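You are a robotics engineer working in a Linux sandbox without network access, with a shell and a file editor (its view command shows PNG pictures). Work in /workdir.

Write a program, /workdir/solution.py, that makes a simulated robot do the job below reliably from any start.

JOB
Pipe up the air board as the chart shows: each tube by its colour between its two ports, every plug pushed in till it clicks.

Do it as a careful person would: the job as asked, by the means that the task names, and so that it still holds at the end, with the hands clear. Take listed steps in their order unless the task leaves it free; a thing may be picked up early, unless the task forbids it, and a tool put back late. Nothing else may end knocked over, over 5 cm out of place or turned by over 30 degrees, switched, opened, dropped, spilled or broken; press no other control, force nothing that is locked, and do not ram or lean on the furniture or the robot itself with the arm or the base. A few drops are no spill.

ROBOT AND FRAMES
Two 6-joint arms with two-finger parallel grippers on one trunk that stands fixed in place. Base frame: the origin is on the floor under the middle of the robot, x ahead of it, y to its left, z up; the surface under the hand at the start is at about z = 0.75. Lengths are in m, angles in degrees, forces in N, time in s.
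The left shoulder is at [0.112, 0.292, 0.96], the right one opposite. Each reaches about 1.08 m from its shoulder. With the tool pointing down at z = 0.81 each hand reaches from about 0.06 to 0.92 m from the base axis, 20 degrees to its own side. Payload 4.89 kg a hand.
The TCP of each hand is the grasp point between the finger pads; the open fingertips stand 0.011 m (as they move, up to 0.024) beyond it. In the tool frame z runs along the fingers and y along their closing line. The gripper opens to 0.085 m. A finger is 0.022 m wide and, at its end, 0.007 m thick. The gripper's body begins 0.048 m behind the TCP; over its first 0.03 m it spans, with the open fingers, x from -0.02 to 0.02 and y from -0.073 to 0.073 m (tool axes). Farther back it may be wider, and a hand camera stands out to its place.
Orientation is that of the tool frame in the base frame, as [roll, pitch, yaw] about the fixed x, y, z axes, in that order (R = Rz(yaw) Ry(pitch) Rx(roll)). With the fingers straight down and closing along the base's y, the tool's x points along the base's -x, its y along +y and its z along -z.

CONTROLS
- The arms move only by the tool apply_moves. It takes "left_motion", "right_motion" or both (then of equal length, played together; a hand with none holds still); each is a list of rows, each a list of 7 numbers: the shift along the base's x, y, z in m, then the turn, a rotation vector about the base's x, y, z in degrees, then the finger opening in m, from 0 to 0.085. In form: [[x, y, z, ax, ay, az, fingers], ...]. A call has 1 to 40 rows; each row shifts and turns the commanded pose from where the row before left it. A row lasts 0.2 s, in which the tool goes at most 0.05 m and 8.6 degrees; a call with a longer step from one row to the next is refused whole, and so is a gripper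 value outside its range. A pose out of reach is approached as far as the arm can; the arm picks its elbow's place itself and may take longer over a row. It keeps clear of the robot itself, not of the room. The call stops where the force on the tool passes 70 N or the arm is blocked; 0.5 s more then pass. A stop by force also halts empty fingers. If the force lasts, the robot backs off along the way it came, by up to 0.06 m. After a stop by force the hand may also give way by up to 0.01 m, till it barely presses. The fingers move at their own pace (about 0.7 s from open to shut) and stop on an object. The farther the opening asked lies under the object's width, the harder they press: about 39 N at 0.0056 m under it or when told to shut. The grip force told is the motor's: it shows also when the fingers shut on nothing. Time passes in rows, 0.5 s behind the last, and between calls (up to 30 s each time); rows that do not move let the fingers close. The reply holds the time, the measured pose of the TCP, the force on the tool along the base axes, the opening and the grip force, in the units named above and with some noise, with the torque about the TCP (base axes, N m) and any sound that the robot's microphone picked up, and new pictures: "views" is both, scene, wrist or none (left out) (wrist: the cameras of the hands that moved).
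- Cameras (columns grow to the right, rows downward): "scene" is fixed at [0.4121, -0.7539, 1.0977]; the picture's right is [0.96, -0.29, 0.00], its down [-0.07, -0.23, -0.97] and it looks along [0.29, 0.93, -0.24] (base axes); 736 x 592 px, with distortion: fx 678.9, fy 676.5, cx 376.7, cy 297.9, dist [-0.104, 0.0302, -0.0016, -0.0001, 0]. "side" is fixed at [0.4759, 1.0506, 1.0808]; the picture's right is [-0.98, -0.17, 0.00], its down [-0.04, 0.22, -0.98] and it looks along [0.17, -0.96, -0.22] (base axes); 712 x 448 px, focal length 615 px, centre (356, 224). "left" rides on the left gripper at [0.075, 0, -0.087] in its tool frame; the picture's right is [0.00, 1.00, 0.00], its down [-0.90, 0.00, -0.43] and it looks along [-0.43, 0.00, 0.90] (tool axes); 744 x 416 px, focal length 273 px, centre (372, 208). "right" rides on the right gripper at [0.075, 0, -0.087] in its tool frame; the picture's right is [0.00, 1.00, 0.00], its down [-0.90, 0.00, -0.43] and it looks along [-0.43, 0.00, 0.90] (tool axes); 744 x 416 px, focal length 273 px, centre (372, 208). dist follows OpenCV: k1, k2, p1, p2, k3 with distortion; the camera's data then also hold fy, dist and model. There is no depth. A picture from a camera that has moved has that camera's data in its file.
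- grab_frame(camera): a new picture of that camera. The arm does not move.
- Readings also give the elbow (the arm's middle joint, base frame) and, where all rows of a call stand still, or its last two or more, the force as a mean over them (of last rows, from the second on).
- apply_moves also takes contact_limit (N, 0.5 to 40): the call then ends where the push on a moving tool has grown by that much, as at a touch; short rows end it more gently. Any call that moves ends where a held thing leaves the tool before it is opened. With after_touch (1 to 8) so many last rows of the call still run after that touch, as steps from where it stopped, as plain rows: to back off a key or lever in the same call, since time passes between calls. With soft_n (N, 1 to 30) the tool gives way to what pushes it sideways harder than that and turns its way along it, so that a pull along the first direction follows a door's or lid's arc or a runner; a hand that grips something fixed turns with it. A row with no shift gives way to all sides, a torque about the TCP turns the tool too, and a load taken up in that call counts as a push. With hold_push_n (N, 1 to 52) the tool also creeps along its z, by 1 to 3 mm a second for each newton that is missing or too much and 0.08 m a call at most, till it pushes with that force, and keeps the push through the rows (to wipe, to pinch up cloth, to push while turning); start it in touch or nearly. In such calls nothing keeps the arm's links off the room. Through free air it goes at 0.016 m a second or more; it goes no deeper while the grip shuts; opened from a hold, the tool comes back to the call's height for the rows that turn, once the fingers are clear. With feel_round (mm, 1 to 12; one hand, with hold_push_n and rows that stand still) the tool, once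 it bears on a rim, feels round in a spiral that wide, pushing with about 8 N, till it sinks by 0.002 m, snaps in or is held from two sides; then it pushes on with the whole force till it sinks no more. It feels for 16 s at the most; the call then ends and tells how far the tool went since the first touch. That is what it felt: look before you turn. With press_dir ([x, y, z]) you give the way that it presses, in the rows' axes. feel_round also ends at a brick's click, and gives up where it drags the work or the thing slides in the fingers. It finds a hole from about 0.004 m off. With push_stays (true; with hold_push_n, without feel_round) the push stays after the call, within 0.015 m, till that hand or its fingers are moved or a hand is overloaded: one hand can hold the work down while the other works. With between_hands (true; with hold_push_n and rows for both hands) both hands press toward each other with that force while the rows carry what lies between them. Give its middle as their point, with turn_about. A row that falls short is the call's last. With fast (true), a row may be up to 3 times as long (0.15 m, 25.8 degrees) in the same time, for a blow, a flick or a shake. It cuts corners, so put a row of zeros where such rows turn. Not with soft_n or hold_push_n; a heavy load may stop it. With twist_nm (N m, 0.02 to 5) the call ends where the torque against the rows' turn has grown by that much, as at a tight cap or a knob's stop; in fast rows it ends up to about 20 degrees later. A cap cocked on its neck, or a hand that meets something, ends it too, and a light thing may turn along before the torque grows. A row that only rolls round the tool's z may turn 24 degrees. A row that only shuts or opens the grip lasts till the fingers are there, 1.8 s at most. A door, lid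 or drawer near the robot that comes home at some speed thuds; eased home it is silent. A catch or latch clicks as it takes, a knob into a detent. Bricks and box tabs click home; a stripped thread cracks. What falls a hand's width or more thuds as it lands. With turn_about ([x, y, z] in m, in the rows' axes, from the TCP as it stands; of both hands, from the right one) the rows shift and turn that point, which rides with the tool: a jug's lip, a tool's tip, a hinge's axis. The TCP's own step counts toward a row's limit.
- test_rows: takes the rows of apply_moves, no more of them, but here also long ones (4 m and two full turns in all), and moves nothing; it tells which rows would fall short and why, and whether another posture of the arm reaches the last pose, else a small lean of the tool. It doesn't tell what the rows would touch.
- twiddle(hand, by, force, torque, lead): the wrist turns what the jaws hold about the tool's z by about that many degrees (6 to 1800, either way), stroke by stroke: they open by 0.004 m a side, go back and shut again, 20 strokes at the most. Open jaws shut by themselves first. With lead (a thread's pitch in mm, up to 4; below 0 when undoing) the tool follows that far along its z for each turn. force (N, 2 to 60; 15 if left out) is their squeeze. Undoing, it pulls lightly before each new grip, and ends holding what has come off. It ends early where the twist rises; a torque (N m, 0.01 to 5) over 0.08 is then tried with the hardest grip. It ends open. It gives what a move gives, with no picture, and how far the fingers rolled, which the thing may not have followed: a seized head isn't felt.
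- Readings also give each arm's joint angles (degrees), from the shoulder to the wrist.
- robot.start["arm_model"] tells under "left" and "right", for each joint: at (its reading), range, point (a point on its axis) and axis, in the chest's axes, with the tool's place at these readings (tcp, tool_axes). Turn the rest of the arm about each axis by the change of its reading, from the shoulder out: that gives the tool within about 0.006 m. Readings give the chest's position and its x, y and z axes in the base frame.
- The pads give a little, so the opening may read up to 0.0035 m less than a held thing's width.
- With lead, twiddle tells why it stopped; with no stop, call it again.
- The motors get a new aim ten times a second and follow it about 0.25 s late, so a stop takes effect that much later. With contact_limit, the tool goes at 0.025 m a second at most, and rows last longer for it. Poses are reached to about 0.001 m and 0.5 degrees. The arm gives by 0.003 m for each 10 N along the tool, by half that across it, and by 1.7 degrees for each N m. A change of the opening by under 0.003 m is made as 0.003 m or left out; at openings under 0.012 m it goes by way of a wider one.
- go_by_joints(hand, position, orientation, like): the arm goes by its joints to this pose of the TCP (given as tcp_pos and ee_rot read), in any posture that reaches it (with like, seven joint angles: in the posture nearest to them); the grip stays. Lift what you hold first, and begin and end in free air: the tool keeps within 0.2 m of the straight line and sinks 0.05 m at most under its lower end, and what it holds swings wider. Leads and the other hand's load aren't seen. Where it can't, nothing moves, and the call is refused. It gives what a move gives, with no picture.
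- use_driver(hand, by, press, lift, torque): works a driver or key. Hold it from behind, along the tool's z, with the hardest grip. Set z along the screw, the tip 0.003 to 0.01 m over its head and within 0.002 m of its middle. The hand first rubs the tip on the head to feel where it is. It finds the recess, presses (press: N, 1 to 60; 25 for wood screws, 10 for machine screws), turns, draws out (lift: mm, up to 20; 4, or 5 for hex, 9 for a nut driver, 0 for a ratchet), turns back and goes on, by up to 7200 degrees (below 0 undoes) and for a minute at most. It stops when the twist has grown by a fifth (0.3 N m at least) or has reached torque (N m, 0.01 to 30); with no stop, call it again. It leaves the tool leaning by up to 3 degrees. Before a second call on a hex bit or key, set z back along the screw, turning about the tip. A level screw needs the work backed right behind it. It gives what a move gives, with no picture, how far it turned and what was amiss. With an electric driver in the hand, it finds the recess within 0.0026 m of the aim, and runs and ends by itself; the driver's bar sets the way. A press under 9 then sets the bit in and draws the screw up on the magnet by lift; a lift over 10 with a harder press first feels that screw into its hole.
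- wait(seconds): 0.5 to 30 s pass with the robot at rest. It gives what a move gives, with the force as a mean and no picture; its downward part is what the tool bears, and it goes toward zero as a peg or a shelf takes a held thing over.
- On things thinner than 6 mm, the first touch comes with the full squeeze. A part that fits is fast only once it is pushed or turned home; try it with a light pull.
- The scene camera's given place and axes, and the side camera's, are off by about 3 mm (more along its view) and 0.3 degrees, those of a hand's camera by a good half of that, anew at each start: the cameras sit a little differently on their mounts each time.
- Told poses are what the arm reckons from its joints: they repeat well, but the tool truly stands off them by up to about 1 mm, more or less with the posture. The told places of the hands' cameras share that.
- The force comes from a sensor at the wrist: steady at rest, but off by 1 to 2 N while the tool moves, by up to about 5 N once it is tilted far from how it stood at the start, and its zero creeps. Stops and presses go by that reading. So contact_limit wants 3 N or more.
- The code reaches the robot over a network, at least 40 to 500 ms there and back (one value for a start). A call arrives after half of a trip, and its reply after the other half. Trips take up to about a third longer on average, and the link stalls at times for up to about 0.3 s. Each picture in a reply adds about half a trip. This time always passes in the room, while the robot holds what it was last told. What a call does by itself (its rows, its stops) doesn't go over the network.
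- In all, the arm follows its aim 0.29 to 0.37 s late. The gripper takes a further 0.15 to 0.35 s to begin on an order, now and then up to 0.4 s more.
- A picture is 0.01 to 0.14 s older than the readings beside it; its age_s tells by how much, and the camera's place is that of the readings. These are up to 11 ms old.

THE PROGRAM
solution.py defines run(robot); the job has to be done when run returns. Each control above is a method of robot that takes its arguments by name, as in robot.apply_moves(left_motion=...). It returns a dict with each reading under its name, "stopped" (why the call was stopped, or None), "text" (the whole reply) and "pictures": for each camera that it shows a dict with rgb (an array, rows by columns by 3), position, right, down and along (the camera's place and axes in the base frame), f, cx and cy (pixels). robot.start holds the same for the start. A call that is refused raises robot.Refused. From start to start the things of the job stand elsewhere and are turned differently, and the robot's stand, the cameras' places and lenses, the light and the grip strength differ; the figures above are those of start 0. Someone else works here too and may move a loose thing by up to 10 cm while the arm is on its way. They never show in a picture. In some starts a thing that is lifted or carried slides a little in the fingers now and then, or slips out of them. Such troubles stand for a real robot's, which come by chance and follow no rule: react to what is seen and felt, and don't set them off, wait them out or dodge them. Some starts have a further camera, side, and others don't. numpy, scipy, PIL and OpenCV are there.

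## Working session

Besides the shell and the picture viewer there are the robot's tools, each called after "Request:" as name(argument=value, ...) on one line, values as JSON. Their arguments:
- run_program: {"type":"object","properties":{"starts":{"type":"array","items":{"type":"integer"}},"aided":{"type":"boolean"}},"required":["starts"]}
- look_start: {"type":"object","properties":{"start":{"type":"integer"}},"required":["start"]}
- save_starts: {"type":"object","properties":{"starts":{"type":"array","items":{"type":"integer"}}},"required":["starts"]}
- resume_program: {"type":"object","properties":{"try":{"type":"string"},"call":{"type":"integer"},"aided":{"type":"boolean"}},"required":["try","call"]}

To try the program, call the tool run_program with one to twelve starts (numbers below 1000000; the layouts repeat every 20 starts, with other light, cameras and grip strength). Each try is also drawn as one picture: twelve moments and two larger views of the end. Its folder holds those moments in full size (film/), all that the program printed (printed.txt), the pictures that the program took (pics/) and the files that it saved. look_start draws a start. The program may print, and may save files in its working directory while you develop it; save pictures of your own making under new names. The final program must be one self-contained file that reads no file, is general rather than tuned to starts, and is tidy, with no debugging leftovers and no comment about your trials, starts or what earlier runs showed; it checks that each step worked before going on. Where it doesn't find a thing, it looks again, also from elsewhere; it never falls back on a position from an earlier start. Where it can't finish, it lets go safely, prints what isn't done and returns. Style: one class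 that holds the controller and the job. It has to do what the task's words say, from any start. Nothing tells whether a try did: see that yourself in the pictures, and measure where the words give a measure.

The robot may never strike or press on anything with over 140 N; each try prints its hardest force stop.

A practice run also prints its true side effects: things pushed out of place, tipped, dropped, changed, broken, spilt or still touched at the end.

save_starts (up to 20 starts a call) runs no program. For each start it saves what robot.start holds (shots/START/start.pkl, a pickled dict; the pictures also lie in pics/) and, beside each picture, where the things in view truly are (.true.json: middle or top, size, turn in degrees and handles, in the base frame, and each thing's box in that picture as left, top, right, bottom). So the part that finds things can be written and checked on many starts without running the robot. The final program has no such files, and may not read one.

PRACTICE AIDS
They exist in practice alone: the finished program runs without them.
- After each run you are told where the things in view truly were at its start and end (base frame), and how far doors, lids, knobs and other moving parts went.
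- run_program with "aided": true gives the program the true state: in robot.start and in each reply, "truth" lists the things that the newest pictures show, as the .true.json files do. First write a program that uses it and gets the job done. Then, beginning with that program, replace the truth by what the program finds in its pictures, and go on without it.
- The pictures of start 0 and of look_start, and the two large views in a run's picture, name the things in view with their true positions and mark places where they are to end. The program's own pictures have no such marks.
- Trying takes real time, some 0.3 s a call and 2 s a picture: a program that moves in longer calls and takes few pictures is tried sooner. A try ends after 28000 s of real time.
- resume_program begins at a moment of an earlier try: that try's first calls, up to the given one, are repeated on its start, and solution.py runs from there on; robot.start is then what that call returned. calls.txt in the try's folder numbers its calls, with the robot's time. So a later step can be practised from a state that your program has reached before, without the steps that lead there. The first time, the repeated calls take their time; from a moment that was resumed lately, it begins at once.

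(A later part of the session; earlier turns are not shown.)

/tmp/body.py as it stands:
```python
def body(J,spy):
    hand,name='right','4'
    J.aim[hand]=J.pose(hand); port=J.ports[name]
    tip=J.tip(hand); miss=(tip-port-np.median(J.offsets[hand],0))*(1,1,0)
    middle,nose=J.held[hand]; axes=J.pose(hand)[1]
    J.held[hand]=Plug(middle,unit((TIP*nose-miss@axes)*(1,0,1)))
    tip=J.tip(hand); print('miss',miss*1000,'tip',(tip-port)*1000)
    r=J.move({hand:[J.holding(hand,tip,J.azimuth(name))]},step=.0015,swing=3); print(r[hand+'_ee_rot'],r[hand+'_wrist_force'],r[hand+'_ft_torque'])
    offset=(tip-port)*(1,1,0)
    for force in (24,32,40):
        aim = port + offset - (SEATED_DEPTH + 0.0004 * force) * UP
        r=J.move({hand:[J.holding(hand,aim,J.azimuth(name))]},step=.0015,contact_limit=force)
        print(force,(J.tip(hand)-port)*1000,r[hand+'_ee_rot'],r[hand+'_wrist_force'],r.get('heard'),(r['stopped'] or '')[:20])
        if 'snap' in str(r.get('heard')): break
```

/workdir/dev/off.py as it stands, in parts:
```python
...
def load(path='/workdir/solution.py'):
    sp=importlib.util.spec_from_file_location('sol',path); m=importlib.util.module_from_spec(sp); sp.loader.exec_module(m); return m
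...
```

```bash
cd /workdir && cat dev/build.sh dev/final.sh && cat dev/dbg.py && cat dev/e7.py && grep -n -i -v 'apply_moves$' runs/036_start90/calls.txt | head
```

```text
#!/bin/bash
# usage: build.sh tail.py  -> solution.py ; also lib.py (no tail)
cd /workdir; cat src/[a-y]_*.py > dev/lib.py; cat dev/lib.py "$@" > solution.py; python3 -c "import ast;ast.parse(open('solution.py').read())"; wc -l solution.py
#!/bin/bash
# clean build
cd /workdir; cat src/[a-z]_*.py | grep -v '# dev$' > solution.py; python3 -c "import ast;ast.parse(open('solution.py').read())"; wc -l solution.py; awk 'length>120' solution.py | wc -l

import pickle, copy, time as _time
def plain(v):
    if isinstance(v, tuple): return tuple(plain(x) for x in v)
    if isinstance(v, dict): return {k: plain(x) for k, x in v.items()}
    if isinstance(v, list): return [plain(x) for x in v]
    return v
def state(job): return copy.deepcopy({k: plain(v) for k, v in vars(job).items() if not callable(v) and k not in ('robot', 'now', 'sounds')})
class Spy:
    """dev only: logs calls and keeps truth"""
    def __init__(s, robot): s._r=robot; s.start=robot.start; s.Refused=robot.Refused; s.log=[]; s.states=[]; s.job=None; s.truth=robot.start.get('truth'); s.t=robot.start.get('time',0); s.notes=open('notes.txt','w')
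    def __getattr__(s, n):
        f=getattr(s._r,n)
        def g(**kw):
            s.states.append(state(s.job) if s.job else None)
            r=f(**kw)
            if 'truth' in r: s.truth=r['truth']
            s.t=r.get('time',s.t)
            q={k:v for k,v in r.items() if k!='text'}
            if q.get('pictures'): q['pictures']={c:dict(p,rgb=cv2.imencode('.png',np.asarray(p['rgb']))[1]) for c,p in q['pictures'].items()}
            s.log.append((n,kw,q))
            if r.get('heard') and 'snap' not in str(r['heard']): s.note('HEARD',r['heard'])
            if r.get('stopped') and 'contact_limit' not in kw: s.note('STOPPED',r['stopped'])
            return r
        return g
    def note(s,*a): print(len(s.log),round(s.t),*a,file=s.notes,flush=True)
    def save(s, job=None):
        pickle.dump(dict(log=s.log, states=s.states, job=state(job) if job else None), open('log.pkl','wb'))
def plugs_truth(spy, colour):
    return [t for t in spy.truth or [] if t['name']==colour+' tube plug']
np.set_printoptions(precision=2, suppress=True, linewidth=200)
def run(robot):
    spy=Spy(robot); J=AirBoardJob(spy); spy.job=J; J.note=spy.note
    try: J.work()
    finally:
        spy.note('END'); J.view('scene'); spy.save(J)
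```

View /workdir/runs/036_start90/film.png

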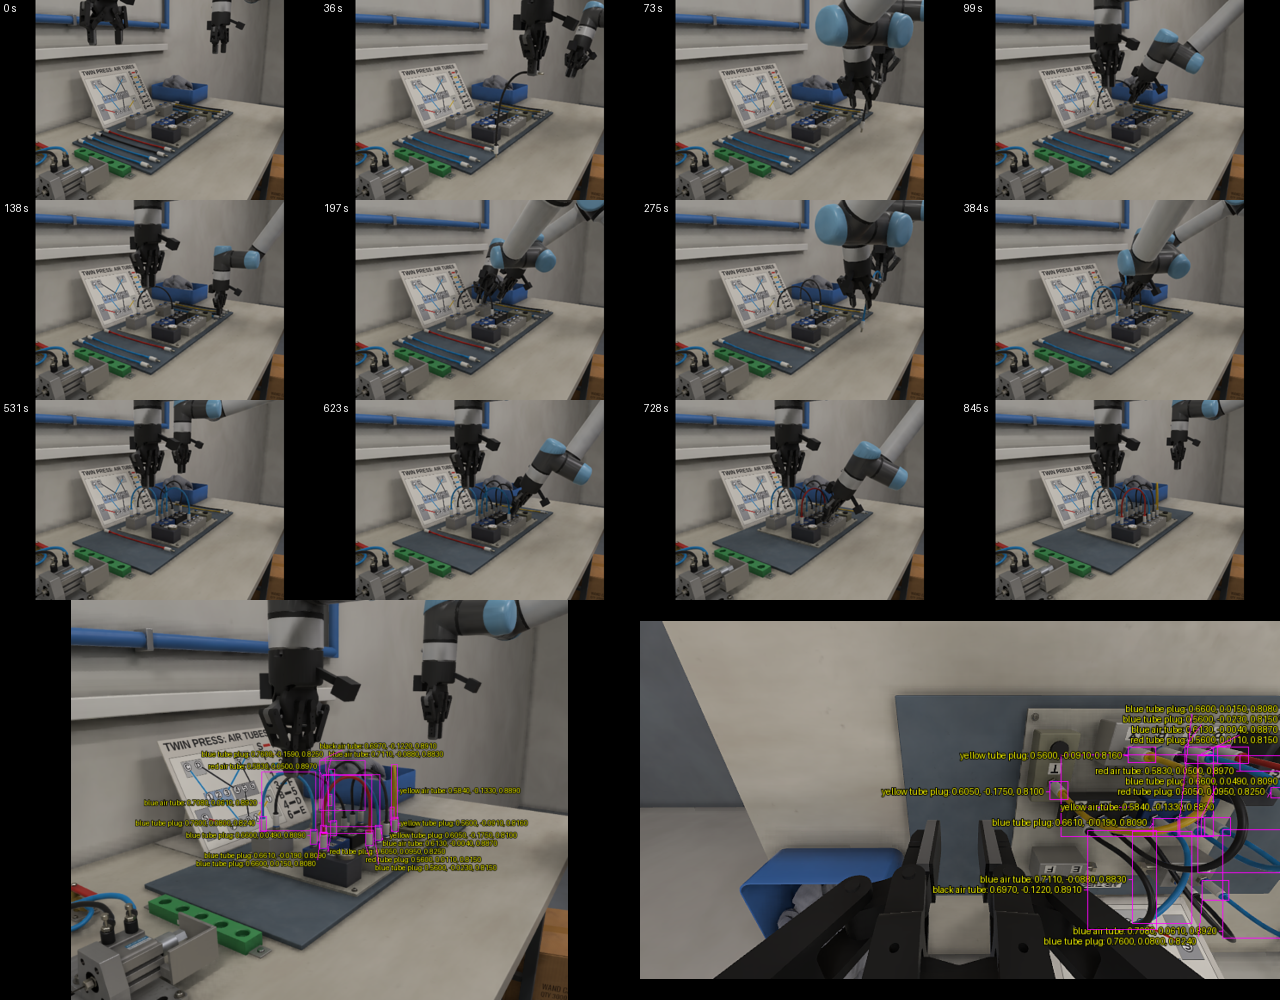

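```bash
cd /workdir
cat dev/pv.py | head -40; cat dev/mkres.py; head -5 runs/036_start90/calls.txt; python3 - <<'E'
for r in ('036_start90','036_start93'):
    L=[l.split() for l in open(f'/workdir/runs/{r}/calls.txt')]
    L=[(int(l[0]),float(l[1])) for l in L if l[0].isdigit()]
    import glob,os
    print(r, len(L))
    t=0;out=[]
    for n,s in L:
        out.append(f'{s-t:.1f}'); t=s
    for i in range(0,len(out),25): print(i+1,' '.join(out[i:i+25]))
E
```

```text
"""pv.py run scale cols call[:cam]... -> montage of logged pictures; with no calls lists them in a range a-b"""
from rl import *
d='../runs/'+sys.argv[1]; J,log=loadrun(d)
if '-' in sys.argv[2]:
    a,b=map(int,sys.argv[2].split('-'))
    for k in range(a,b+1):
        n,kw,r=log[k-1]; K=revive(J.states[k-1]); s=f"{k} {n[:5]} {r.get('time')}"
        for h in HANDS:
            if h+'_motion' in kw: s+=f" {h[0]}{len(kw[h+'_motion'])} {np.round(J.on_board(np.array(r[h+'_tcp_pos']))*1000).astype(int)} w{r[h+'_gripper_width']*1000:.1f} F{np.linalg.norm(r[h+'_wrist_force']):.0f}"
        print(s,*(r.get('pictures') or {}),r.get('heard') or '',(r.get('stopped') or '')[:60])
else:
    ims=[]
    for a in sys.argv[4:]:
        k,_,c=a.partition(':'); P=log[int(k)-1][2]['pictures']
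        for cam in ([{'l':'left','r':'right'}[c]] if c else P):
            im=cv2.imdecode(P[cam]['rgb'],1)[:,:,::-1].copy(); cv2.putText(im,f'{k}{cam[0]}',(5,30),0,1,(0,0,255),2); ims.append(im)
    mont(ims,'../v/a.png',int(sys.argv[3]),float(sys.argv[2]))
"""mkres.py RUN CALL body.py -> solution.py that revives the job as it was after CALL and runs body(J, spy)"""
import sys,pickle,base64,subprocess
L=pickle.load(open(f'/workdir/runs/{sys.argv[1]}/log.pkl','rb')); st=L['states'][int(sys.argv[2])]
open('/tmp/tail.py','w').write(open(sys.argv[3]).read()+f'''
def run(robot):
    import base64
    spy=Spy(robot); J=AirBoardJob(spy); spy.job=J; J.note=lambda *a:(spy.note(*a),print(*a))
    vars(J).update(pickle.loads(base64.b64decode({base64.b64encode(pickle.dumps(st))!r})))
    J.held={{h:Plug(*p) for h,p in J.held.items()}}; J.seated={{n:Seat(s[0],s[1],Plug(*s[2])) for n,s in J.seated.items()}} if isinstance(J.seated,dict) else {{}}
    try: body(J,spy)
    except Trouble as t: print('TROUBLE',t)
    finally: spy.save(J)
''')
subprocess.run(['/workdir/dev/build.sh','dev/dbg.py','/tmp/tail.py'])
1 2.6 s apply_moves
2 6.0 s apply_moves
3 8.8 s apply_moves
4 12.0 s apply_moves
5 14.4 s apply_moves
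036_start90 410
1 2.6 3.4 2.8 3.2 2.4 2.1 2.3 1.7 1.4 2.0 1.8 3.0 2.0 1.0 1.3 3.0 3.0 2.9 2.0 2.0 3.8 3.1 2.5 1.8 2.1
26 1.4 1.2 2.3 2.0 3.8 3.1 2.7 1.6 4.5 1.4 1.1 2.8 2.9 1.6 1.8 1.5 3.7 0.9 1.4 1.2 2.7 3.0 1.3 1.8 1.6
51 2.5 1.0 0.9 2.0 1.6 1.6 1.6 1.6 1.4 2.0 1.7 2.9 2.2 1.0 1.6 2.9 3.0 2.9 2.0 2.0 3.8 3.1 2.5 1.6 2.2
76 1.5 1.2 2.3 2.0 3.7 3.0 2.4 1.4 4.3 1.4 1.1 2.8 3.0 1.3 1.4 1.5 3.6 0.9 1.4 1.2 2.7 3.0 1.4 1.3 1.6
101 2.9 1.0 1.0 1.9 1.7 1.5 1.6 1.6 1.3 2.0 1.8 2.7 2.1 1.0 1.3 3.0 3.0 2.9 1.6 3.3 2.5 2.1 1.6 2.2 1.3
126 1.2 2.3 1.4 3.3 2.5 2.2 1.8 4.3 1.4 1.1 2.8 3.0 1.3 1.6 1.6 3.5 1.0 1.3 1.2 2.7 3.0 1.3 1.4 1.6 2.9
151 1.0 0.9 2.0 1.8 1.6 1.5 1.7 1.3 2.0 1.8 2.8 2.0 0.9 1.4 2.9 3.1 2.9 1.6 1.7 3.4 2.5 2.4 1.8 2.1 1.6
176 1.1 2.4 1.4 3.2 2.4 2.4 1.6 4.5 1.4 1.1 2.6 1.2 1.2 2.7 3.0 1.3 1.8 1.6 3.5 1.0 1.4 1.1 2.8 2.9 1.6
201 1.6 1.5 2.6 0.9 1.0 2.0 1.6 1.6 1.6 1.6 1.4 2.0 1.8 2.7 2.1 1.2 1.9 3.0 2.9 3.0 1.5 3.4 2.5 2.2 1.5
226 2.2 1.5 1.2 2.3 1.6 3.4 2.6 2.2 1.6 4.6 1.3 1.2 2.7 3.0 1.4 1.7 1.6 2.7 2.8 1.4 1.1 2.4 1.2 1.2 2.7
251 3.1 1.4 1.5 2.6 0.9 1.0 2.0 1.6 1.6 1.6 2.7 2.3 2.1 1.8 3.0 2.1 1.0 1.4 2.9 3.1 3.0 2.1 2.1 3.9 3.1
276 2.7 1.5 2.2 1.4 1.1 2.4 2.1 3.9 3.0 2.7 1.5 4.4 1.4 1.1 2.8 2.9 1.4 1.7 1.6 2.8 2.7 1.4 1.1 2.8 2.9
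301 1.4 1.8 1.6 2.5 1.0 0.9 2.0 1.8 1.6 1.5 1.7 1.4 1.9 1.9 2.8 1.8 1.0 1.3 3.0 3.0 2.9 1.6 1.6 1.5 3.4
326 2.5 2.3 1.5 2.2 1.5 1.2 2.3 1.6 3.3 2.5 2.3 1.5 4.2 1.3 1.2 2.9 3.0 1.3 2.2 1.6 3.5 1.2 1.3 1.2 2.8
351 2.9 1.4 1.3 1.6 2.8 0.9 1.0 1.9 1.8 1.5 1.6 1.8 1.3 2.0 1.9 2.9 2.2 0.9 1.4 3.0 2.9 3.0 1.6 1.7 3.5
376 2.6 2.6 1.6 2.1 1.6 1.1 2.4 1.7 3.3 2.6 2.6 1.6 4.4 1.3 1.2 2.7 3.0 1.3 1.8 1.6 3.7 1.2 1.4 1.1 2.6
401 2.9 1.4 2.2 1.6 2.7 1.0 0.9 2.0 1.7 1.6
036_start93 405
1 2.5 3.7 3.0 3.3 2.6 2.3 2.3 2.2 1.5 2.1 2.0 3.0 2.2 1.1 1.5 3.0 3.1 3.1 2.3 4.0 3.2 2.8 1.6 2.3 1.5
26 1.3 2.4 2.2 3.9 3.3 2.8 1.6 4.7 1.5 1.3 2.8 3.1 1.5 1.6 1.7 3.7 1.1 1.4 1.3 2.9 3.0 1.5 1.9 1.7 2.6
51 1.1 1.1 2.0 1.9 1.7 1.6 1.9 1.5 2.1 1.9 3.0 2.3 1.1 1.4 3.1 3.1 3.0 2.1 2.1 4.0 3.2 2.9 1.6 2.3 1.7
76 1.2 2.5 2.2 3.8 3.2 2.9 1.6 4.7 1.5 1.2 2.7 3.1 1.4 1.9 1.7 3.7 1.0 1.5 1.3 2.9 3.0 1.5 1.3 1.6 3.1
101 1.1 1.0 2.1 1.9 1.7 1.7 1.8 1.5 2.1 2.1 2.9 2.3 1.1 1.4 3.1 3.1 3.0 1.7 1.6 3.5 2.8 2.1 1.7 2.3 1.6
126 1.3 2.5 1.5 3.4 2.7 2.1 1.7 4.4 1.5 1.3 2.8 3.1 1.5 1.9 1.6 3.7 1.1 1.4 1.3 2.9 3.0 1.5 1.9 1.7 3.2
151 1.1 1.1 2.0 1.9 1.7 1.6 1.9 1.5 2.2 2.0 3.0 2.1 1.1 1.6 3.1 3.1 3.0 1.9 1.9 3.5 2.7 2.3 1.7 2.2 1.5
176 1.3 2.5 1.7 3.4 2.6 2.8 1.7 4.7 1.4 1.3 2.9 3.0 1.6 1.9 1.6 3.7 1.1 1.4 1.3 2.7 3.0 1.5 1.9 1.7 2.6
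201 1.1 1.1 2.0 2.0 1.6 1.7 1.9 1.5 2.2 1.9 2.8 2.3 1.1 1.6 3.1 3.2 3.0 1.7 1.7 3.4 2.7 2.6 1.6 2.4 1.7
226 1.2 2.5 1.6 3.4 2.7 2.2 1.7 4.7 1.5 1.2 2.9 3.1 1.4 2.4 1.6 2.9 2.9 1.4 1.3 2.9 3.1 1.4 1.9 1.7 2.8
251 1.1 1.0 2.1 1.9 1.7 1.6 1.8 1.5 2.2 1.9 3.0 2.3 1.1 1.6 3.1 3.1 3.0 2.3 2.4 4.2 3.3 2.9 2.1 2.2 1.6
276 1.2 2.5 2.2 4.0 3.3 3.0 1.7 4.6 1.5 1.3 2.9 3.0 1.5 1.9 1.7 2.8 2.9 1.5 1.3 2.8 3.1 1.5 1.9 1.6 2.8
301 1.1 1.0 2.1 1.9 1.7 1.7 1.8 1.5 2.1 2.0 3.0 2.0 1.1 1.4 3.1 3.1 3.1 1.7 1.7 1.7 3.5 2.6 2.4 1.6 2.3
326 1.6 1.3 2.5 1.7 3.5 2.8 2.2 1.7 4.2 1.5 1.3 2.9 3.0 1.5 1.9 1.6 3.7 1.3 1.5 1.3 2.8 3.1 1.5 1.7 1.7
351 2.8 1.1 1.1 2.0 2.0 1.8 1.7 1.8 1.5 2.2 2.0 3.0 2.2 1.1 1.7 3.1 3.0 3.1 1.8 3.6 2.8 2.4 1.6 2.3 1.7
376 1.2 2.5 1.8 3.7 2.8 2.7 1.6 4.5 1.5 1.2 2.9 3.1 1.4 1.9 1.7 3.9 1.2 1.5 1.3 2.9 3.0 1.5 1.9 1.7 2.9
401 1.1 1.1 2.0 2.0 1.7
```

```bash
cd /workdir && dev/build.sh dev/dbg.py dev/e7.py && grep -n '# dev$' src/*.py
```

```text
1095 solution.py
src/c_board.py:62:        self.last_match = match[i, j]  # dev
src/c_chart.py:46:            if lines[-1][0] > 0.15: self.note("tint", a + b, (lambda t: t - t.mean())(np.median(line, 0) - paper))  # dev
src/c_chart.py:47:        self.note("lines", [(round(float(c), 2), n, a + b) for c, n, a, b in sorted(lines, reverse=True)[:10]])  # dev
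src/e_take.py:51:            self.note("cand", colour, self.on_board(plug.middle) * 1000, round(score, 2), round(match, 2))  # dev
src/e_take.py:107:        self.note("pick", hand, self.on_board(plug.middle) * 1000, round((plug.middle - place) @ axes[:, 2] * 1000, 1), bool(reply["stopped"]))  # dev
src/e_take.py:172:            self.note("NOTE wide", plug and self.on_board(plug.middle) * 1000, plug and plug.nose)  # dev
src/f_connect.py:45:                self.note("probe", name, hand, (spot - port)[:2] * 1000, (tip - port) * 1000)  # dev
src/f_connect.py:60:        self.note("push", force, (self.tip(hand) - self.ports[name]) * 1000, np.round(reply[f"{hand}_wrist_force"]), reply.get("heard"))  # dev
src/f_connect.py:76:                self.note("NOTE straighten", name, degrees, self.clicked)  # dev
src/g_job.py:44:        self.note("inspect", *[f"{n}{'*' * (n in self.seated)}:" + "/".join((self.port_pixel(v, p), f"{self.last_match:.2f}")[1] for v in views.values()) for n, p in self.ports.items()])  # dev
src/g_job.py:53:            self.note("TROUBLE", "open", name)  # dev
src/g_job.py:63:        self.note("==", colour, ends)  # dev
src/g_job.py:90:                self.note("TROUBLE", trouble)  # dev
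```

Request:
run_program(starts=[90])

```text
start 90: the program ran to its end; ended at 853 s after 406 calls; force stops 0; side effects: none; picture: runs/037_start90/film.png
truly, at the start (base frame, m): red air tube middle [0.675, 0.163, 0.763]; red tube plug middle [0.529, 0.163, 0.765], turned -90.0 degrees; red tube plug middle [0.821, 0.163, 0.765], turned -90.0 degrees; yellow air tube middle [0.675, -0.323, 0.763]; yellow tube plug middle [0.529, -0.323, 0.765], turned -90.0 degrees; yellow tube plug middle [0.821, -0.323, 0.765], turned -90.0 degrees; blue air tube middle [0.675, -0.243, 0.763]; blue tube plug middle [0.529, -0.243, 0.765], turned -90.0 degrees; blue tube plug middle [0.821, -0.243, 0.765], turned -90.0 degrees; blue air tube middle [0.675, 0.243, 0.763]; blue tube plug middle [0.529, 0.243, 0.765], turned -90.0 degrees; blue tube plug middle [0.821, 0.243, 0.765], turned -90.0 degrees; blue air tube middle [0.675, 0.283, 0.763]; blue tube plug middle [0.529, 0.283, 0.765], turned -90.0 degrees; blue tube plug middle [0.821, 0.283, 0.765], turned -90.0 degrees; black air tube middle [0.675, -0.283, 0.763]
truly, at the end (base frame, m): red air tube middle [0.583, 0.05, 0.897]; red tube plug middle [0.605, 0.095, 0.825], turned -156.0 degrees; red tube plug middle [0.56, 0.011, 0.815], turned 112.0 degrees; yellow air tube middle [0.585, -0.133, 0.889]; yellow tube plug middle [0.606, -0.175, 0.81], turned 24.0 degrees; yellow tube plug middle [0.56, -0.091, 0.816], turned 111.0 degrees; blue air tube middle [0.708, 0.062, 0.892]; blue tube plug middle [0.66, 0.049, 0.809], turned -71.0 degrees; blue tube plug middle [0.761, 0.08, 0.825], turned 23.0 degrees; blue air tube middle [0.711, -0.088, 0.883]; blue tube plug middle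 [0.661, -0.02, 0.809], turned -68.0 degrees; blue tube plug middle [0.76, -0.16, 0.825], turned -157.0 degrees; blue air tube middle [0.613, -0.004, 0.887]; blue tube plug middle [0.56, -0.023, 0.816], turned -67.0 degrees; blue tube plug middle [0.661, 0.015, 0.809], turned 116.0 degrees; black air tube middle [0.718, -0.017, 0.887]
every tube is in
```

```bash
cd /workdir && cat > solution.py <<'E'
def run(robot):
    s = robot.start
    print({k: v for k, v in s.items() if k not in ("pictures", "arm_model", "text", "truth") and "joint" not in k and "chest" not in k and "elbow" not in k})
E
grep -E 'push|probe' runs/037_start90/notes.txt
```

```text
36 88 probe D left [0. 0.] [ 0.23 -0.48 -7.14]
37 91 push 24 [  0.17  -0.29 -13.79] [-8. -1. 22.] snap
45 106 probe 4 right [0. 0.] [ 0.93 -0.57 -7.21]
46 109 push 24 [  1.12  -0.45 -14.05] [-3. -2. 22.] snap
86 197 probe E right [ 0.46 -0.29] [ 0.57 -0.76 -7.07]
87 200 push 24 [  0.68  -0.65 -14.03] [-3. -3. 24.] snap
95 214 probe 6 left [ 0.12 -0.24] [-0.5  -0.02 -7.31]
96 217 push 24 [ -0.25   0.04 -14.26] [-4.  3. 18.] snap
136 299 probe C left [ 0.   -0.02] [ 0.04  1.46 -6.48]
137 302 push 24 [  0.34   0.93 -13.6 ] [-4.  0. 24.] snap
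145 317 probe 1 right [ 0.57 -0.57] [ 1.44 -0.56 -7.4 ]
146 320 push 24 [  1.41  -0.54 -13.79] [-6. -4. 22.] snap
186 402 probe F right [ 0.75 -0.57] [ 1.06 -0.72 -6.88]
187 405 push 24 [  0.78  -0.87 -13.61] [-7. -3. 24.] snap
195 419 probe 3 left [ 0.02 -0.01] [ 0.69  0.09 -7.09]
196 422 push 24 [  0.4    0.17 -14.16] [ 0. -2.  2.] snap
235 502 probe 2 right [ 0.93 -0.57] [ 0.59 -0.69 -7.19]
236 504 push 24 [  0.95  -0.56 -13.42] [-5.  0. 22.] snap
244 520 probe A left [0.04 0.  ] [ 1.14  0.1  -7.54]
245 523 push 24 [  0.54  -0.17 -14.34] [ 1. -1.  2.] snap
284 607 probe 5 left [0.14 0.05] [ 1.81  0.08 -6.43]
285 610 push 24 [  1.48  -0.08 -11.21] [-0. -1. -0.] None
287 615 push 32 [  0.56   0.02 -13.17] [-7.  3. 22.] snap
295 630 probe B right [ 0.76 -0.63] [ 1.3  -0.54 -6.95]
296 633 push 24 [  1.24  -0.29 -13.66] [-4. -1. 25.] snap
336 715 probe S left [0.23 0.08] [ 0.33  0.52 -7.13]
337 718 push 24 [  0.71   0.78 -14.25] [-4.  2. 24.] snap
345 733 probe P right [ 0.93 -0.57] [ 1.15 -0.28 -7.35]
346 736 push 24 [  1.08  -0.32 -13.76] [-3. -3. 25.] snap
386 818 probe T right [ 1.   -0.57] [ 0.9  -0.41 -7.32]
387 820 push 24 [  1.2   -0.33 -14.07] [-5. -1. 26.] snap
395 835 probe X left [0.28 0.09] [-0.05  0.1  -6.93]
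396 838 push 24 [  0.23   0.01 -13.68] [-1.  1. 22.] snap
```

Request:
resume_program(try="036_start90", call=251)

```text
start 90: the program ran to its end; ended at 520 s after 0 calls; force stops 1, the hardest at 70 N; side effects: air board is still touched; air blue a is still touched; picture: runs/038_start90/film.png
truly, at the start (base frame, m): red air tube middle [0.675, 0.163, 0.763]; red tube plug middle [0.529, 0.163, 0.765], turned -90.0 degrees; red tube plug middle [0.821, 0.163, 0.765], turned -90.0 degrees; yellow air tube middle [0.675, -0.323, 0.763]; yellow tube plug middle [0.529, -0.323, 0.765], turned -90.0 degrees; yellow tube plug middle [0.821, -0.323, 0.765], turned -90.0 degrees; blue air tube middle [0.675, -0.243, 0.763]; blue tube plug middle [0.529, -0.243, 0.765], turned -90.0 degrees; blue tube plug middle [0.821, -0.243, 0.765], turned -90.0 degrees; blue air tube middle [0.675, 0.243, 0.763]; blue tube plug middle [0.529, 0.243, 0.765], turned -90.0 degrees; blue tube plug middle [0.821, 0.243, 0.765], turned -90.0 degrees; blue air tube middle [0.675, 0.283, 0.763]; blue tube plug middle [0.529, 0.283, 0.765], turned -90.0 degrees; blue tube plug middle [0.821, 0.283, 0.765], turned -90.0 degrees; black air tube middle [0.675, -0.283, 0.763]
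truly, at the end (base frame, m): red air tube middle [0.675, 0.163, 0.763]; red tube plug middle [0.529, 0.163, 0.765], turned -90.0 degrees; red tube plug middle [0.82, 0.163, 0.765], turned -90.0 degrees; yellow air tube middle [0.675, -0.323, 0.763]; yellow tube plug middle [0.53, -0.323, 0.765], turned -91.0 degrees; yellow tube plug middle [0.821, -0.323, 0.765], turned -90.0 degrees; blue air tube middle [0.711, -0.088, 0.883]; blue tube plug middle [0.76, -0.159, 0.825], turned 22.0 degrees; blue tube plug middle [0.66, -0.019, 0.809], turned 115.0 degrees; blue air tube middle [0.708, 0.061, 0.892]; blue tube plug middle [0.76, 0.08, 0.824], turned -158.0 degrees; blue tube plug middle [0.66, 0.049, 0.809], turned 113.0 degrees; blue air tube middle [0.613, -0.004, 0.887]; blue tube plug middle [0.56, -0.023, 0.815], turned -67.0 degrees; blue tube plug middle [0.66, 0.015, 0.808], turned 112.0 degrees; black air tube middle [0.696, -0.12, 0.89]
{'stopped': 'stopped in row 11 (left hand): the force on the tool passed its limit at 70 N (the readings are from after the stop); the commanded pose is now the measured one', 'time': 519.8, 'left_tcp_pos': [0.5535, -0.0232, 0.8336], 'left_ee_rot': [179.8, 30.1, -179.9], 'left_wrist_force': [0.3, -1.0, 3.1], 'left_ft_torque': [0.09, 0.05, 0.1], 'left_gripper_width': 0.012, 'left_grasp_force': 21.4, 'right_tcp_pos': [0.565, -0.2994, 0.9985], 'right_ee_rot': [179.8, -0.1, 179.9], 'right_wrist_force': [-0.4, 0.9, -0.2], 'right_ft_torque': [-0.12, -0.06, 0.0], 'right_gripper_width': 0.0208, 'right_grasp_force': 0.0, 'heard': 'snap', 'stops so far': '1, the hardest at 70 N', 'stopped in row 11 (left hand)': 'the force on the tool passed its limit at 70 N (the readings are from after the stop); the commanded pose is now the measured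 one'}
```

```bash
cd /workdir && python3 - <<'E'
import pickle,glob,collections,numpy as np,re
c=collections.Counter(); ex={}
for p in sorted(glob.glob('runs/03[147]_*/log.pkl')):
    L=pickle.load(open(p,'rb'))['log']
    for n,kw,r in L:
        if kw.get('contact_limit',0)>=20:
            key=(p[5:8],kw['contact_limit'],re.sub(r'[\d.]+','#',re.sub('left|right','H',r['stopped'] or 'ran out'))[:110],r.get('heard'))
            c[key]+=1; ex[key]=r['stopped']
for k,v in sorted(c.items(),key=str): print(v,k)
print([v for v in ex.values() if v][:3])
E
cat > solution.py <<'E'
import numpy as np
def run(robot):
    s = robot.start
    show = lambda r: print(r["time"], r["left_tcp_pos"], r["left_ee_rot"], r["left_wrist_force"], r["left_ft_torque"], r["left_gripper_width"], r["left_grasp_force"], r.get("heard"), (r.get("stopped") or "")[:140])
    show(s)
    show(robot.apply_moves(left_motion=[[0, 0, -0.00141, 0, 0, 0, 0]] * 12, contact_limit=24))
E
```

```text
186 ('031', 24, 'ran out', 'snap')
4 ('031', 24, 'stopped in row # (H hand): the force on the tool changed by as much as was asked; the commanded pose now lies ', 'snap')
2 ('031', 24, 'stopped in row # (H hand): the force on the tool changed by as much as was asked; the commanded pose now lies ', None)
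1 ('031', 32, 'ran out', 'snap')
1 ('031', 32, 'stopped in row # (H hand): the force on the tool changed by as much as was asked; the commanded pose now lies ', 'snap')
2 ('031', 32, 'stopped in row # (H hand): the force on the tool changed by as much as was asked; the commanded pose now lies ', None)
8 ('034', 24, 'ran out', 'snap')
3 ('034', 24, 'ran out', None)
3 ('034', 24, 'stopped in row # (H hand): the force on the tool changed by as much as was asked; the commanded pose now lies ', 'snap')
34 ('034', 24, 'stopped in row # (H hand): the force on the tool changed by as much as was asked; the commanded pose now lies ', None)
27 ('034', 32, 'ran out', 'snap')
2 ('034', 32, 'ran out', None)
5 ('034', 32, 'stopped in row # (H hand): the force on the tool changed by as much as was asked; the commanded pose now lies ', 'snap')
25 ('034', 32, 'stopped in row # (H hand): the force on the tool changed by as much as was asked; the commanded pose now lies ', None)
4 ('034', 40, 'ran out', 'snap')
13 ('037', 24, 'ran out', 'snap')
2 ('037', 24, 'stopped in row # (H hand): the force on the tool changed by as much as was asked; the commanded pose now lies ', 'snap')
1 ('037', 24, 'stopped in row # (H hand): the force on the tool changed by as much as was asked; the commanded pose now lies ', None)
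1 ('037', 32, 'ran out', 'snap')
["stopped in row 11 (right hand): the force on the tool changed by as much as was asked; the commanded pose now lies on the row's line, as far along as the tool got", "stopped in row 11 (left hand): the force on the tool changed by as much as was asked; the commanded pose now lies on the row's line, as far along as the tool got", "stopped in row 13 (left hand): the force on the tool changed by as much as was asked; the commanded pose now lies on the row's line, as far along as the tool got"]
```

Request:
resume_program(try="036_start90", call=250)

```text
start 90: the program ran to its end; ended at 520 s after 1 calls; force stops 0; side effects: air board is still touched; air blue a is still touched; picture: runs/039_start90/film.png
truly, at the start (base frame, m): red air tube middle [0.675, 0.163, 0.763]; red tube plug middle [0.529, 0.163, 0.765], turned -90.0 degrees; red tube plug middle [0.821, 0.163, 0.765], turned -90.0 degrees; yellow air tube middle [0.675, -0.323, 0.763]; yellow tube plug middle [0.529, -0.323, 0.765], turned -90.0 degrees; yellow tube plug middle [0.821, -0.323, 0.765], turned -90.0 degrees; blue air tube middle [0.675, -0.243, 0.763]; blue tube plug middle [0.529, -0.243, 0.765], turned -90.0 degrees; blue tube plug middle [0.821, -0.243, 0.765], turned -90.0 degrees; blue air tube middle [0.675, 0.243, 0.763]; blue tube plug middle [0.529, 0.243, 0.765], turned -90.0 degrees; blue tube plug middle [0.821, 0.243, 0.765], turned -90.0 degrees; blue air tube middle [0.675, 0.283, 0.763]; blue tube plug middle [0.529, 0.283, 0.765], turned -90.0 degrees; blue tube plug middle [0.821, 0.283, 0.765], turned -90.0 degrees; black air tube middle [0.675, -0.283, 0.763]
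truly, at the end (base frame, m): red air tube middle [0.675, 0.163, 0.763]; red tube plug middle [0.529, 0.163, 0.765], turned -90.0 degrees; red tube plug middle [0.82, 0.163, 0.765], turned -90.0 degrees; yellow air tube middle [0.675, -0.323, 0.763]; yellow tube plug middle [0.53, -0.323, 0.765], turned -91.0 degrees; yellow tube plug middle [0.821, -0.323, 0.765], turned -90.0 degrees; blue air tube middle [0.711, -0.088, 0.883]; blue tube plug middle [0.76, -0.159, 0.825], turned 22.0 degrees; blue tube plug middle [0.66, -0.019, 0.809], turned 115.0 degrees; blue air tube middle [0.708, 0.061, 0.892]; blue tube plug middle [0.76, 0.08, 0.824], turned -158.0 degrees; blue tube plug middle [0.66, 0.049, 0.809], turned 113.0 degrees; blue air tube middle [0.613, -0.004, 0.887]; blue tube plug middle [0.56, -0.023, 0.815], turned -67.0 degrees; blue tube plug middle [0.66, 0.015, 0.808], turned 112.0 degrees; black air tube middle [0.696, -0.12, 0.89]
516.7 [0.5541, -0.0232, 0.8435] [179.9, 30.0, -179.9] [-0.8, -0.1, 7.3] [0.17, -0.06, 0.12] 0.0116 21.4 None 
519.9 [0.5535, -0.0233, 0.8331] [179.9, 30.3, -179.8] [-1.9, 1.6, 20.3] [0.28, 0.03, 0.15] 0.012 22.0 snap
```

```bash
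cd /workdir && cat > solution.py <<'E'
import numpy as np, collections, re
from scipy.spatial.transform import Rotation as R
def run(robot):
    s = robot.start
    p0 = np.array(s["left_tcp_pos"]); A0 = R.from_euler("xyz", s["left_ee_rot"], degrees=True)
    rng = np.random.default_rng(1); r = s; c = collections.Counter(); f = open("notes.txt", "w")
    def go(r, p, A, n, **kw):
        d = p - np.array(r["left_tcp_pos"]); w = (A * R.from_euler("xyz", r["left_ee_rot"], degrees=True).inv()).as_rotvec(degrees=True)
        return robot.apply_moves(left_motion=[[*map(float, d / n), *map(float, w / n), 0.0]] * n, **kw)
    aim = np.zeros(3)
    for k in range(100):
        n = (12, 24)[k % 2]
        off = np.append(rng.uniform(-0.0007, 0.0007, 2), -0.0169)
        before = np.array(r["left_tcp_pos"])
        r = robot.apply_moves(left_motion=[[*map(float, off / n), 0, 0, 0, 0.0]] * n, contact_limit=24)
        st = r["stopped"] or ""
        kind = "hard" if "passed its limit" in st else "limit" if st else "ran"
        c[n, kind, r.get("heard")] += 1
        print(k, n, np.round(off * 1000, 1), kind, r.get("heard"), np.round((np.array(r["left_tcp_pos"]) - p0) * 1000, 1), r["left_wrist_force"], r["left_gripper_width"], st[:90] if kind == "hard" else "", file=f, flush=True)
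        if kind == "ran":
            r = robot.apply_moves(left_motion=[[*map(float, -off / 5), 0, 0, 0, 0.0]] * 5)
        else:
            r = go(r, p0, A0, 5)
        if np.linalg.norm(np.array(r["left_tcp_pos"]) - p0) > 0.0006:
            r = go(r, p0, A0, 2)
        print("   back", r.get("heard"), np.round((np.array(r["left_tcp_pos"]) - p0) * 1000, 1), r["left_wrist_force"], file=f, flush=True)
        if r["left_gripper_width"] < 0.009: break
    print(dict(c))
E
```

```text
(no output)
```

Request:
resume_program(try="036_start90", call=250)

```text
start 90: the program ran to its end; ended at 1243 s after 296 calls; force stops 0; side effects: air blue a is still touched; picture: runs/040_start90/film.png
truly, at the start (base frame, m): red air tube middle [0.675, 0.163, 0.763]; red tube plug middle [0.529, 0.163, 0.765], turned -90.0 degrees; red tube plug middle [0.821, 0.163, 0.765], turned -90.0 degrees; yellow air tube middle [0.675, -0.323, 0.763]; yellow tube plug middle [0.529, -0.323, 0.765], turned -90.0 degrees; yellow tube plug middle [0.821, -0.323, 0.765], turned -90.0 degrees; blue air tube middle [0.675, -0.243, 0.763]; blue tube plug middle [0.529, -0.243, 0.765], turned -90.0 degrees; blue tube plug middle [0.821, -0.243, 0.765], turned -90.0 degrees; blue air tube middle [0.675, 0.243, 0.763]; blue tube plug middle [0.529, 0.243, 0.765], turned -90.0 degrees; blue tube plug middle [0.821, 0.243, 0.765], turned -90.0 degrees; blue air tube middle [0.675, 0.283, 0.763]; blue tube plug middle [0.529, 0.283, 0.765], turned -90.0 degrees; blue tube plug middle [0.821, 0.283, 0.765], turned -90.0 degrees; black air tube middle [0.675, -0.283, 0.763]
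truly, at the end (base frame, m): red air tube middle [0.675, 0.163, 0.763]; red tube plug middle [0.529, 0.163, 0.765], turned -90.0 degrees; red tube plug middle [0.821, 0.163, 0.765], turned -90.0 degrees; yellow air tube middle [0.675, -0.323, 0.763]; yellow tube plug middle [0.529, -0.323, 0.765], turned -90.0 degrees; yellow tube plug middle [0.821, -0.323, 0.765], turned -90.0 degrees; blue air tube middle [0.711, -0.088, 0.884]; blue tube plug middle [0.761, -0.16, 0.825], turned 22.0 degrees; blue tube plug middle [0.661, -0.02, 0.809], turned 115.0 degrees; blue air tube middle [0.709, 0.061, 0.892]; blue tube plug middle [0.761, 0.08, 0.825], turned -161.0 degrees; blue tube plug middle [0.661, 0.049, 0.809], turned 111.0 degrees; blue air tube middle [0.617, -0.006, 0.893]; blue tube plug middle [0.561, -0.023, 0.827], turned -67.0 degrees; blue tube plug middle [0.661, 0.015, 0.809], turned 119.0 degrees; black air tube middle [0.697, -0.12, 0.89]
{(12, 'ran', 'snap'): 48, (24, 'ran', None): 2, (24, 'ran', 'snap'): 48, (12, 'ran', None): 2}
```

```bash
cd /workdir && head -40 runs/040_start90/notes.txt; grep -v back runs/040_start90/notes.txt | grep None
```

```text
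0 12 [  0.    0.6 -16.9] ran snap [-0.6  0.1 -9.9] [-4.1, 0.5, 22.1] 0.012 
   back pop [-0.2  0.1  4.9] [-0.1, -1.0, 0.8]
1 24 [ -0.5   0.6 -16.9] ran None [-0.8  0.  -5.5] [-3.8, -1.4, 14.6] 0.012 
   back None [-0.4  0.   1.3] [0.8, -2.0, 2.3]
2 12 [ -0.3  -0.1 -16.9] ran snap [-0.7  0.  -9.5] [-1.1, 0.9, 15.0] 0.012 
   back None [-0.3 -0.1  0.8] [0.0, -1.2, 3.4]
3 24 [  0.5  -0.1 -16.9] ran snap [-0.8  0.1 -9.7] [-3.9, -0.1, 17.0] 0.012 
   back pop [-0.2  0.1  1.5] [-0.6, -1.0, 2.3]
4 12 [  0.1  -0.7 -16.9] ran snap [-0.6  0.  -9.6] [-3.4, 3.2, 15.8] 0.012 
   back None [-0.5  0.1  1.2] [-1.6, 0.2, 2.7]
5 24 [  0.4   0.1 -16.9] ran snap [-0.8 -0.1 -9.4] [-3.9, 4.0, 15.1] 0.012 
   back None [-0.5 -0.4  1.3] [-3.4, 0.1, 3.8]
6 12 [ -0.2   0.4 -16.9] ran snap [-0.8  0.1 -9.5] [-7.0, 1.2, 16.5] 0.012 
   back pop [-0.1 -0.1  2. ] [-2.7, 0.4, 0.5]
7 24 [ -0.3  -0.1 -16.9] ran snap [-0.5 -0.1 -9.4] [-6.2, 1.5, 10.8] 0.012 
   back None [0.  0.  1.8] [-5.1, -0.5, 1.7]
8 12 [ -0.5  -0.1 -16.9] ran snap [-0.4 -0.2 -9.4] [-6.9, 1.6, 14.8] 0.012 
   back pop [ 0.  -0.1  1.6] [-4.9, -1.1, 1.2]
9 24 [ -0.4  -0.3 -16.9] ran snap [-0.3 -0.1 -9.4] [-5.7, 0.8, 10.7] 0.012 
   back None [ 0.4 -0.5  1.5] [-7.2, -2.7, 1.6]
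10 12 [  0.4  -0.3 -16.9] ran snap [-0.2 -0.3 -9.3] [-9.0, -0.6, 14.5] 0.012 
   back pop [ 0.4 -0.2  0.1] [-5.0, -5.1, 0.0]
11 24 [ -0.    0.7 -16.9] ran snap [ 0.   0.  -9.5] [-6.6, -3.1, 13.6] 0.012 
   back None [ 0.5 -0.2  1.2] [-2.4, -3.6, 1.0]
12 12 [  0.6   0.3 -16.9] ran snap [ 0.3 -0.4 -9.5] [-8.7, -0.3, 15.2] 0.012 
   back pop [ 0.8 -0.1  1.5] [-3.0, -3.2, 0.2]
13 24 [  0.1  -0.3 -16.9] ran snap [ 0.4 -0.2 -9.5] [-4.2, -2.2, 11.2] 0.012 
   back None [0.4 0.2 1.1] [0.0, -4.0, 2.8]
14 12 [ -0.5   0.7 -16.9] ran snap [ 0.3  0.4 -9.6] [-2.7, -4.1, 15.4] 0.012 
   back pop [0.8 0.  1.6] [-0.5, -6.6, 0.5]
15 24 [  0.   -0.5 -16.9] ran snap [ 0.3 -0.1 -9.4] [-2.2, -4.0, 12.1] 0.012 
   back None [0.5 0.1 1.8] [0.5, -4.5, 2.7]
16 12 [  0.2   0.4 -16.9] ran snap [ 0.4  0.  -9.5] [-3.0, -3.9, 14.9] 0.012 
   back pop [0.5 0.3 0.9] [1.5, -4.5, 0.6]
17 24 [  0.2   0.6 -16.9] ran snap [ 0.2  0.3 -9.4] [-1.0, -2.7, 13.3] 0.012 
   back None [0.5 0.5 1.6] [3.4, -3.2, 3.3]
18 12 [ -0.6   0.  -16.9] ran snap [ 0.2  0.1 -9.5] [3.1, 0.0, 16.6] 0.012 
   back pop [0.  0.4 1.4] [5.1, -2.1, 0.2]
19 24 [ -0.1  -0.6 -16.9] ran snap [-0.3  0.2 -9.5] [4.0, -1.1, 12.2] 0.012 
   back None [0.1 0.2 1.7] [6.0, -2.6, 2.7]
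1 24 [ -0.5   0.6 -16.9] ran None [-0.8  0.  -5.5] [-3.8, -1.4, 14.6] 0.012 
36 12 [  0.6  -0.1 -16.9] ran None [-0.1 -0.2 -9.5] [-4.8, -2.1, 13.7] 0.012 
65 24 [ -0.3   0.1 -16.9] ran None [-0.1 -0.1 -8.2] [-2.5, -2.8, 11.5] 0.012 
96 12 [ -0.2   0.4 -16.9] ran None [-0.5  0.  -8.3] [2.8, -2.3, 11.9] 0.012 
```

```bash
cd /workdir && dev/final.sh && md5sum solution.py dev/sol_035.py
```

```text
1050 solution.py
0
2c082993a048c9d768032d531751f0ac  solution.py
2c082993a048c9d768032d531751f0ac  dev/sol_035.py
```

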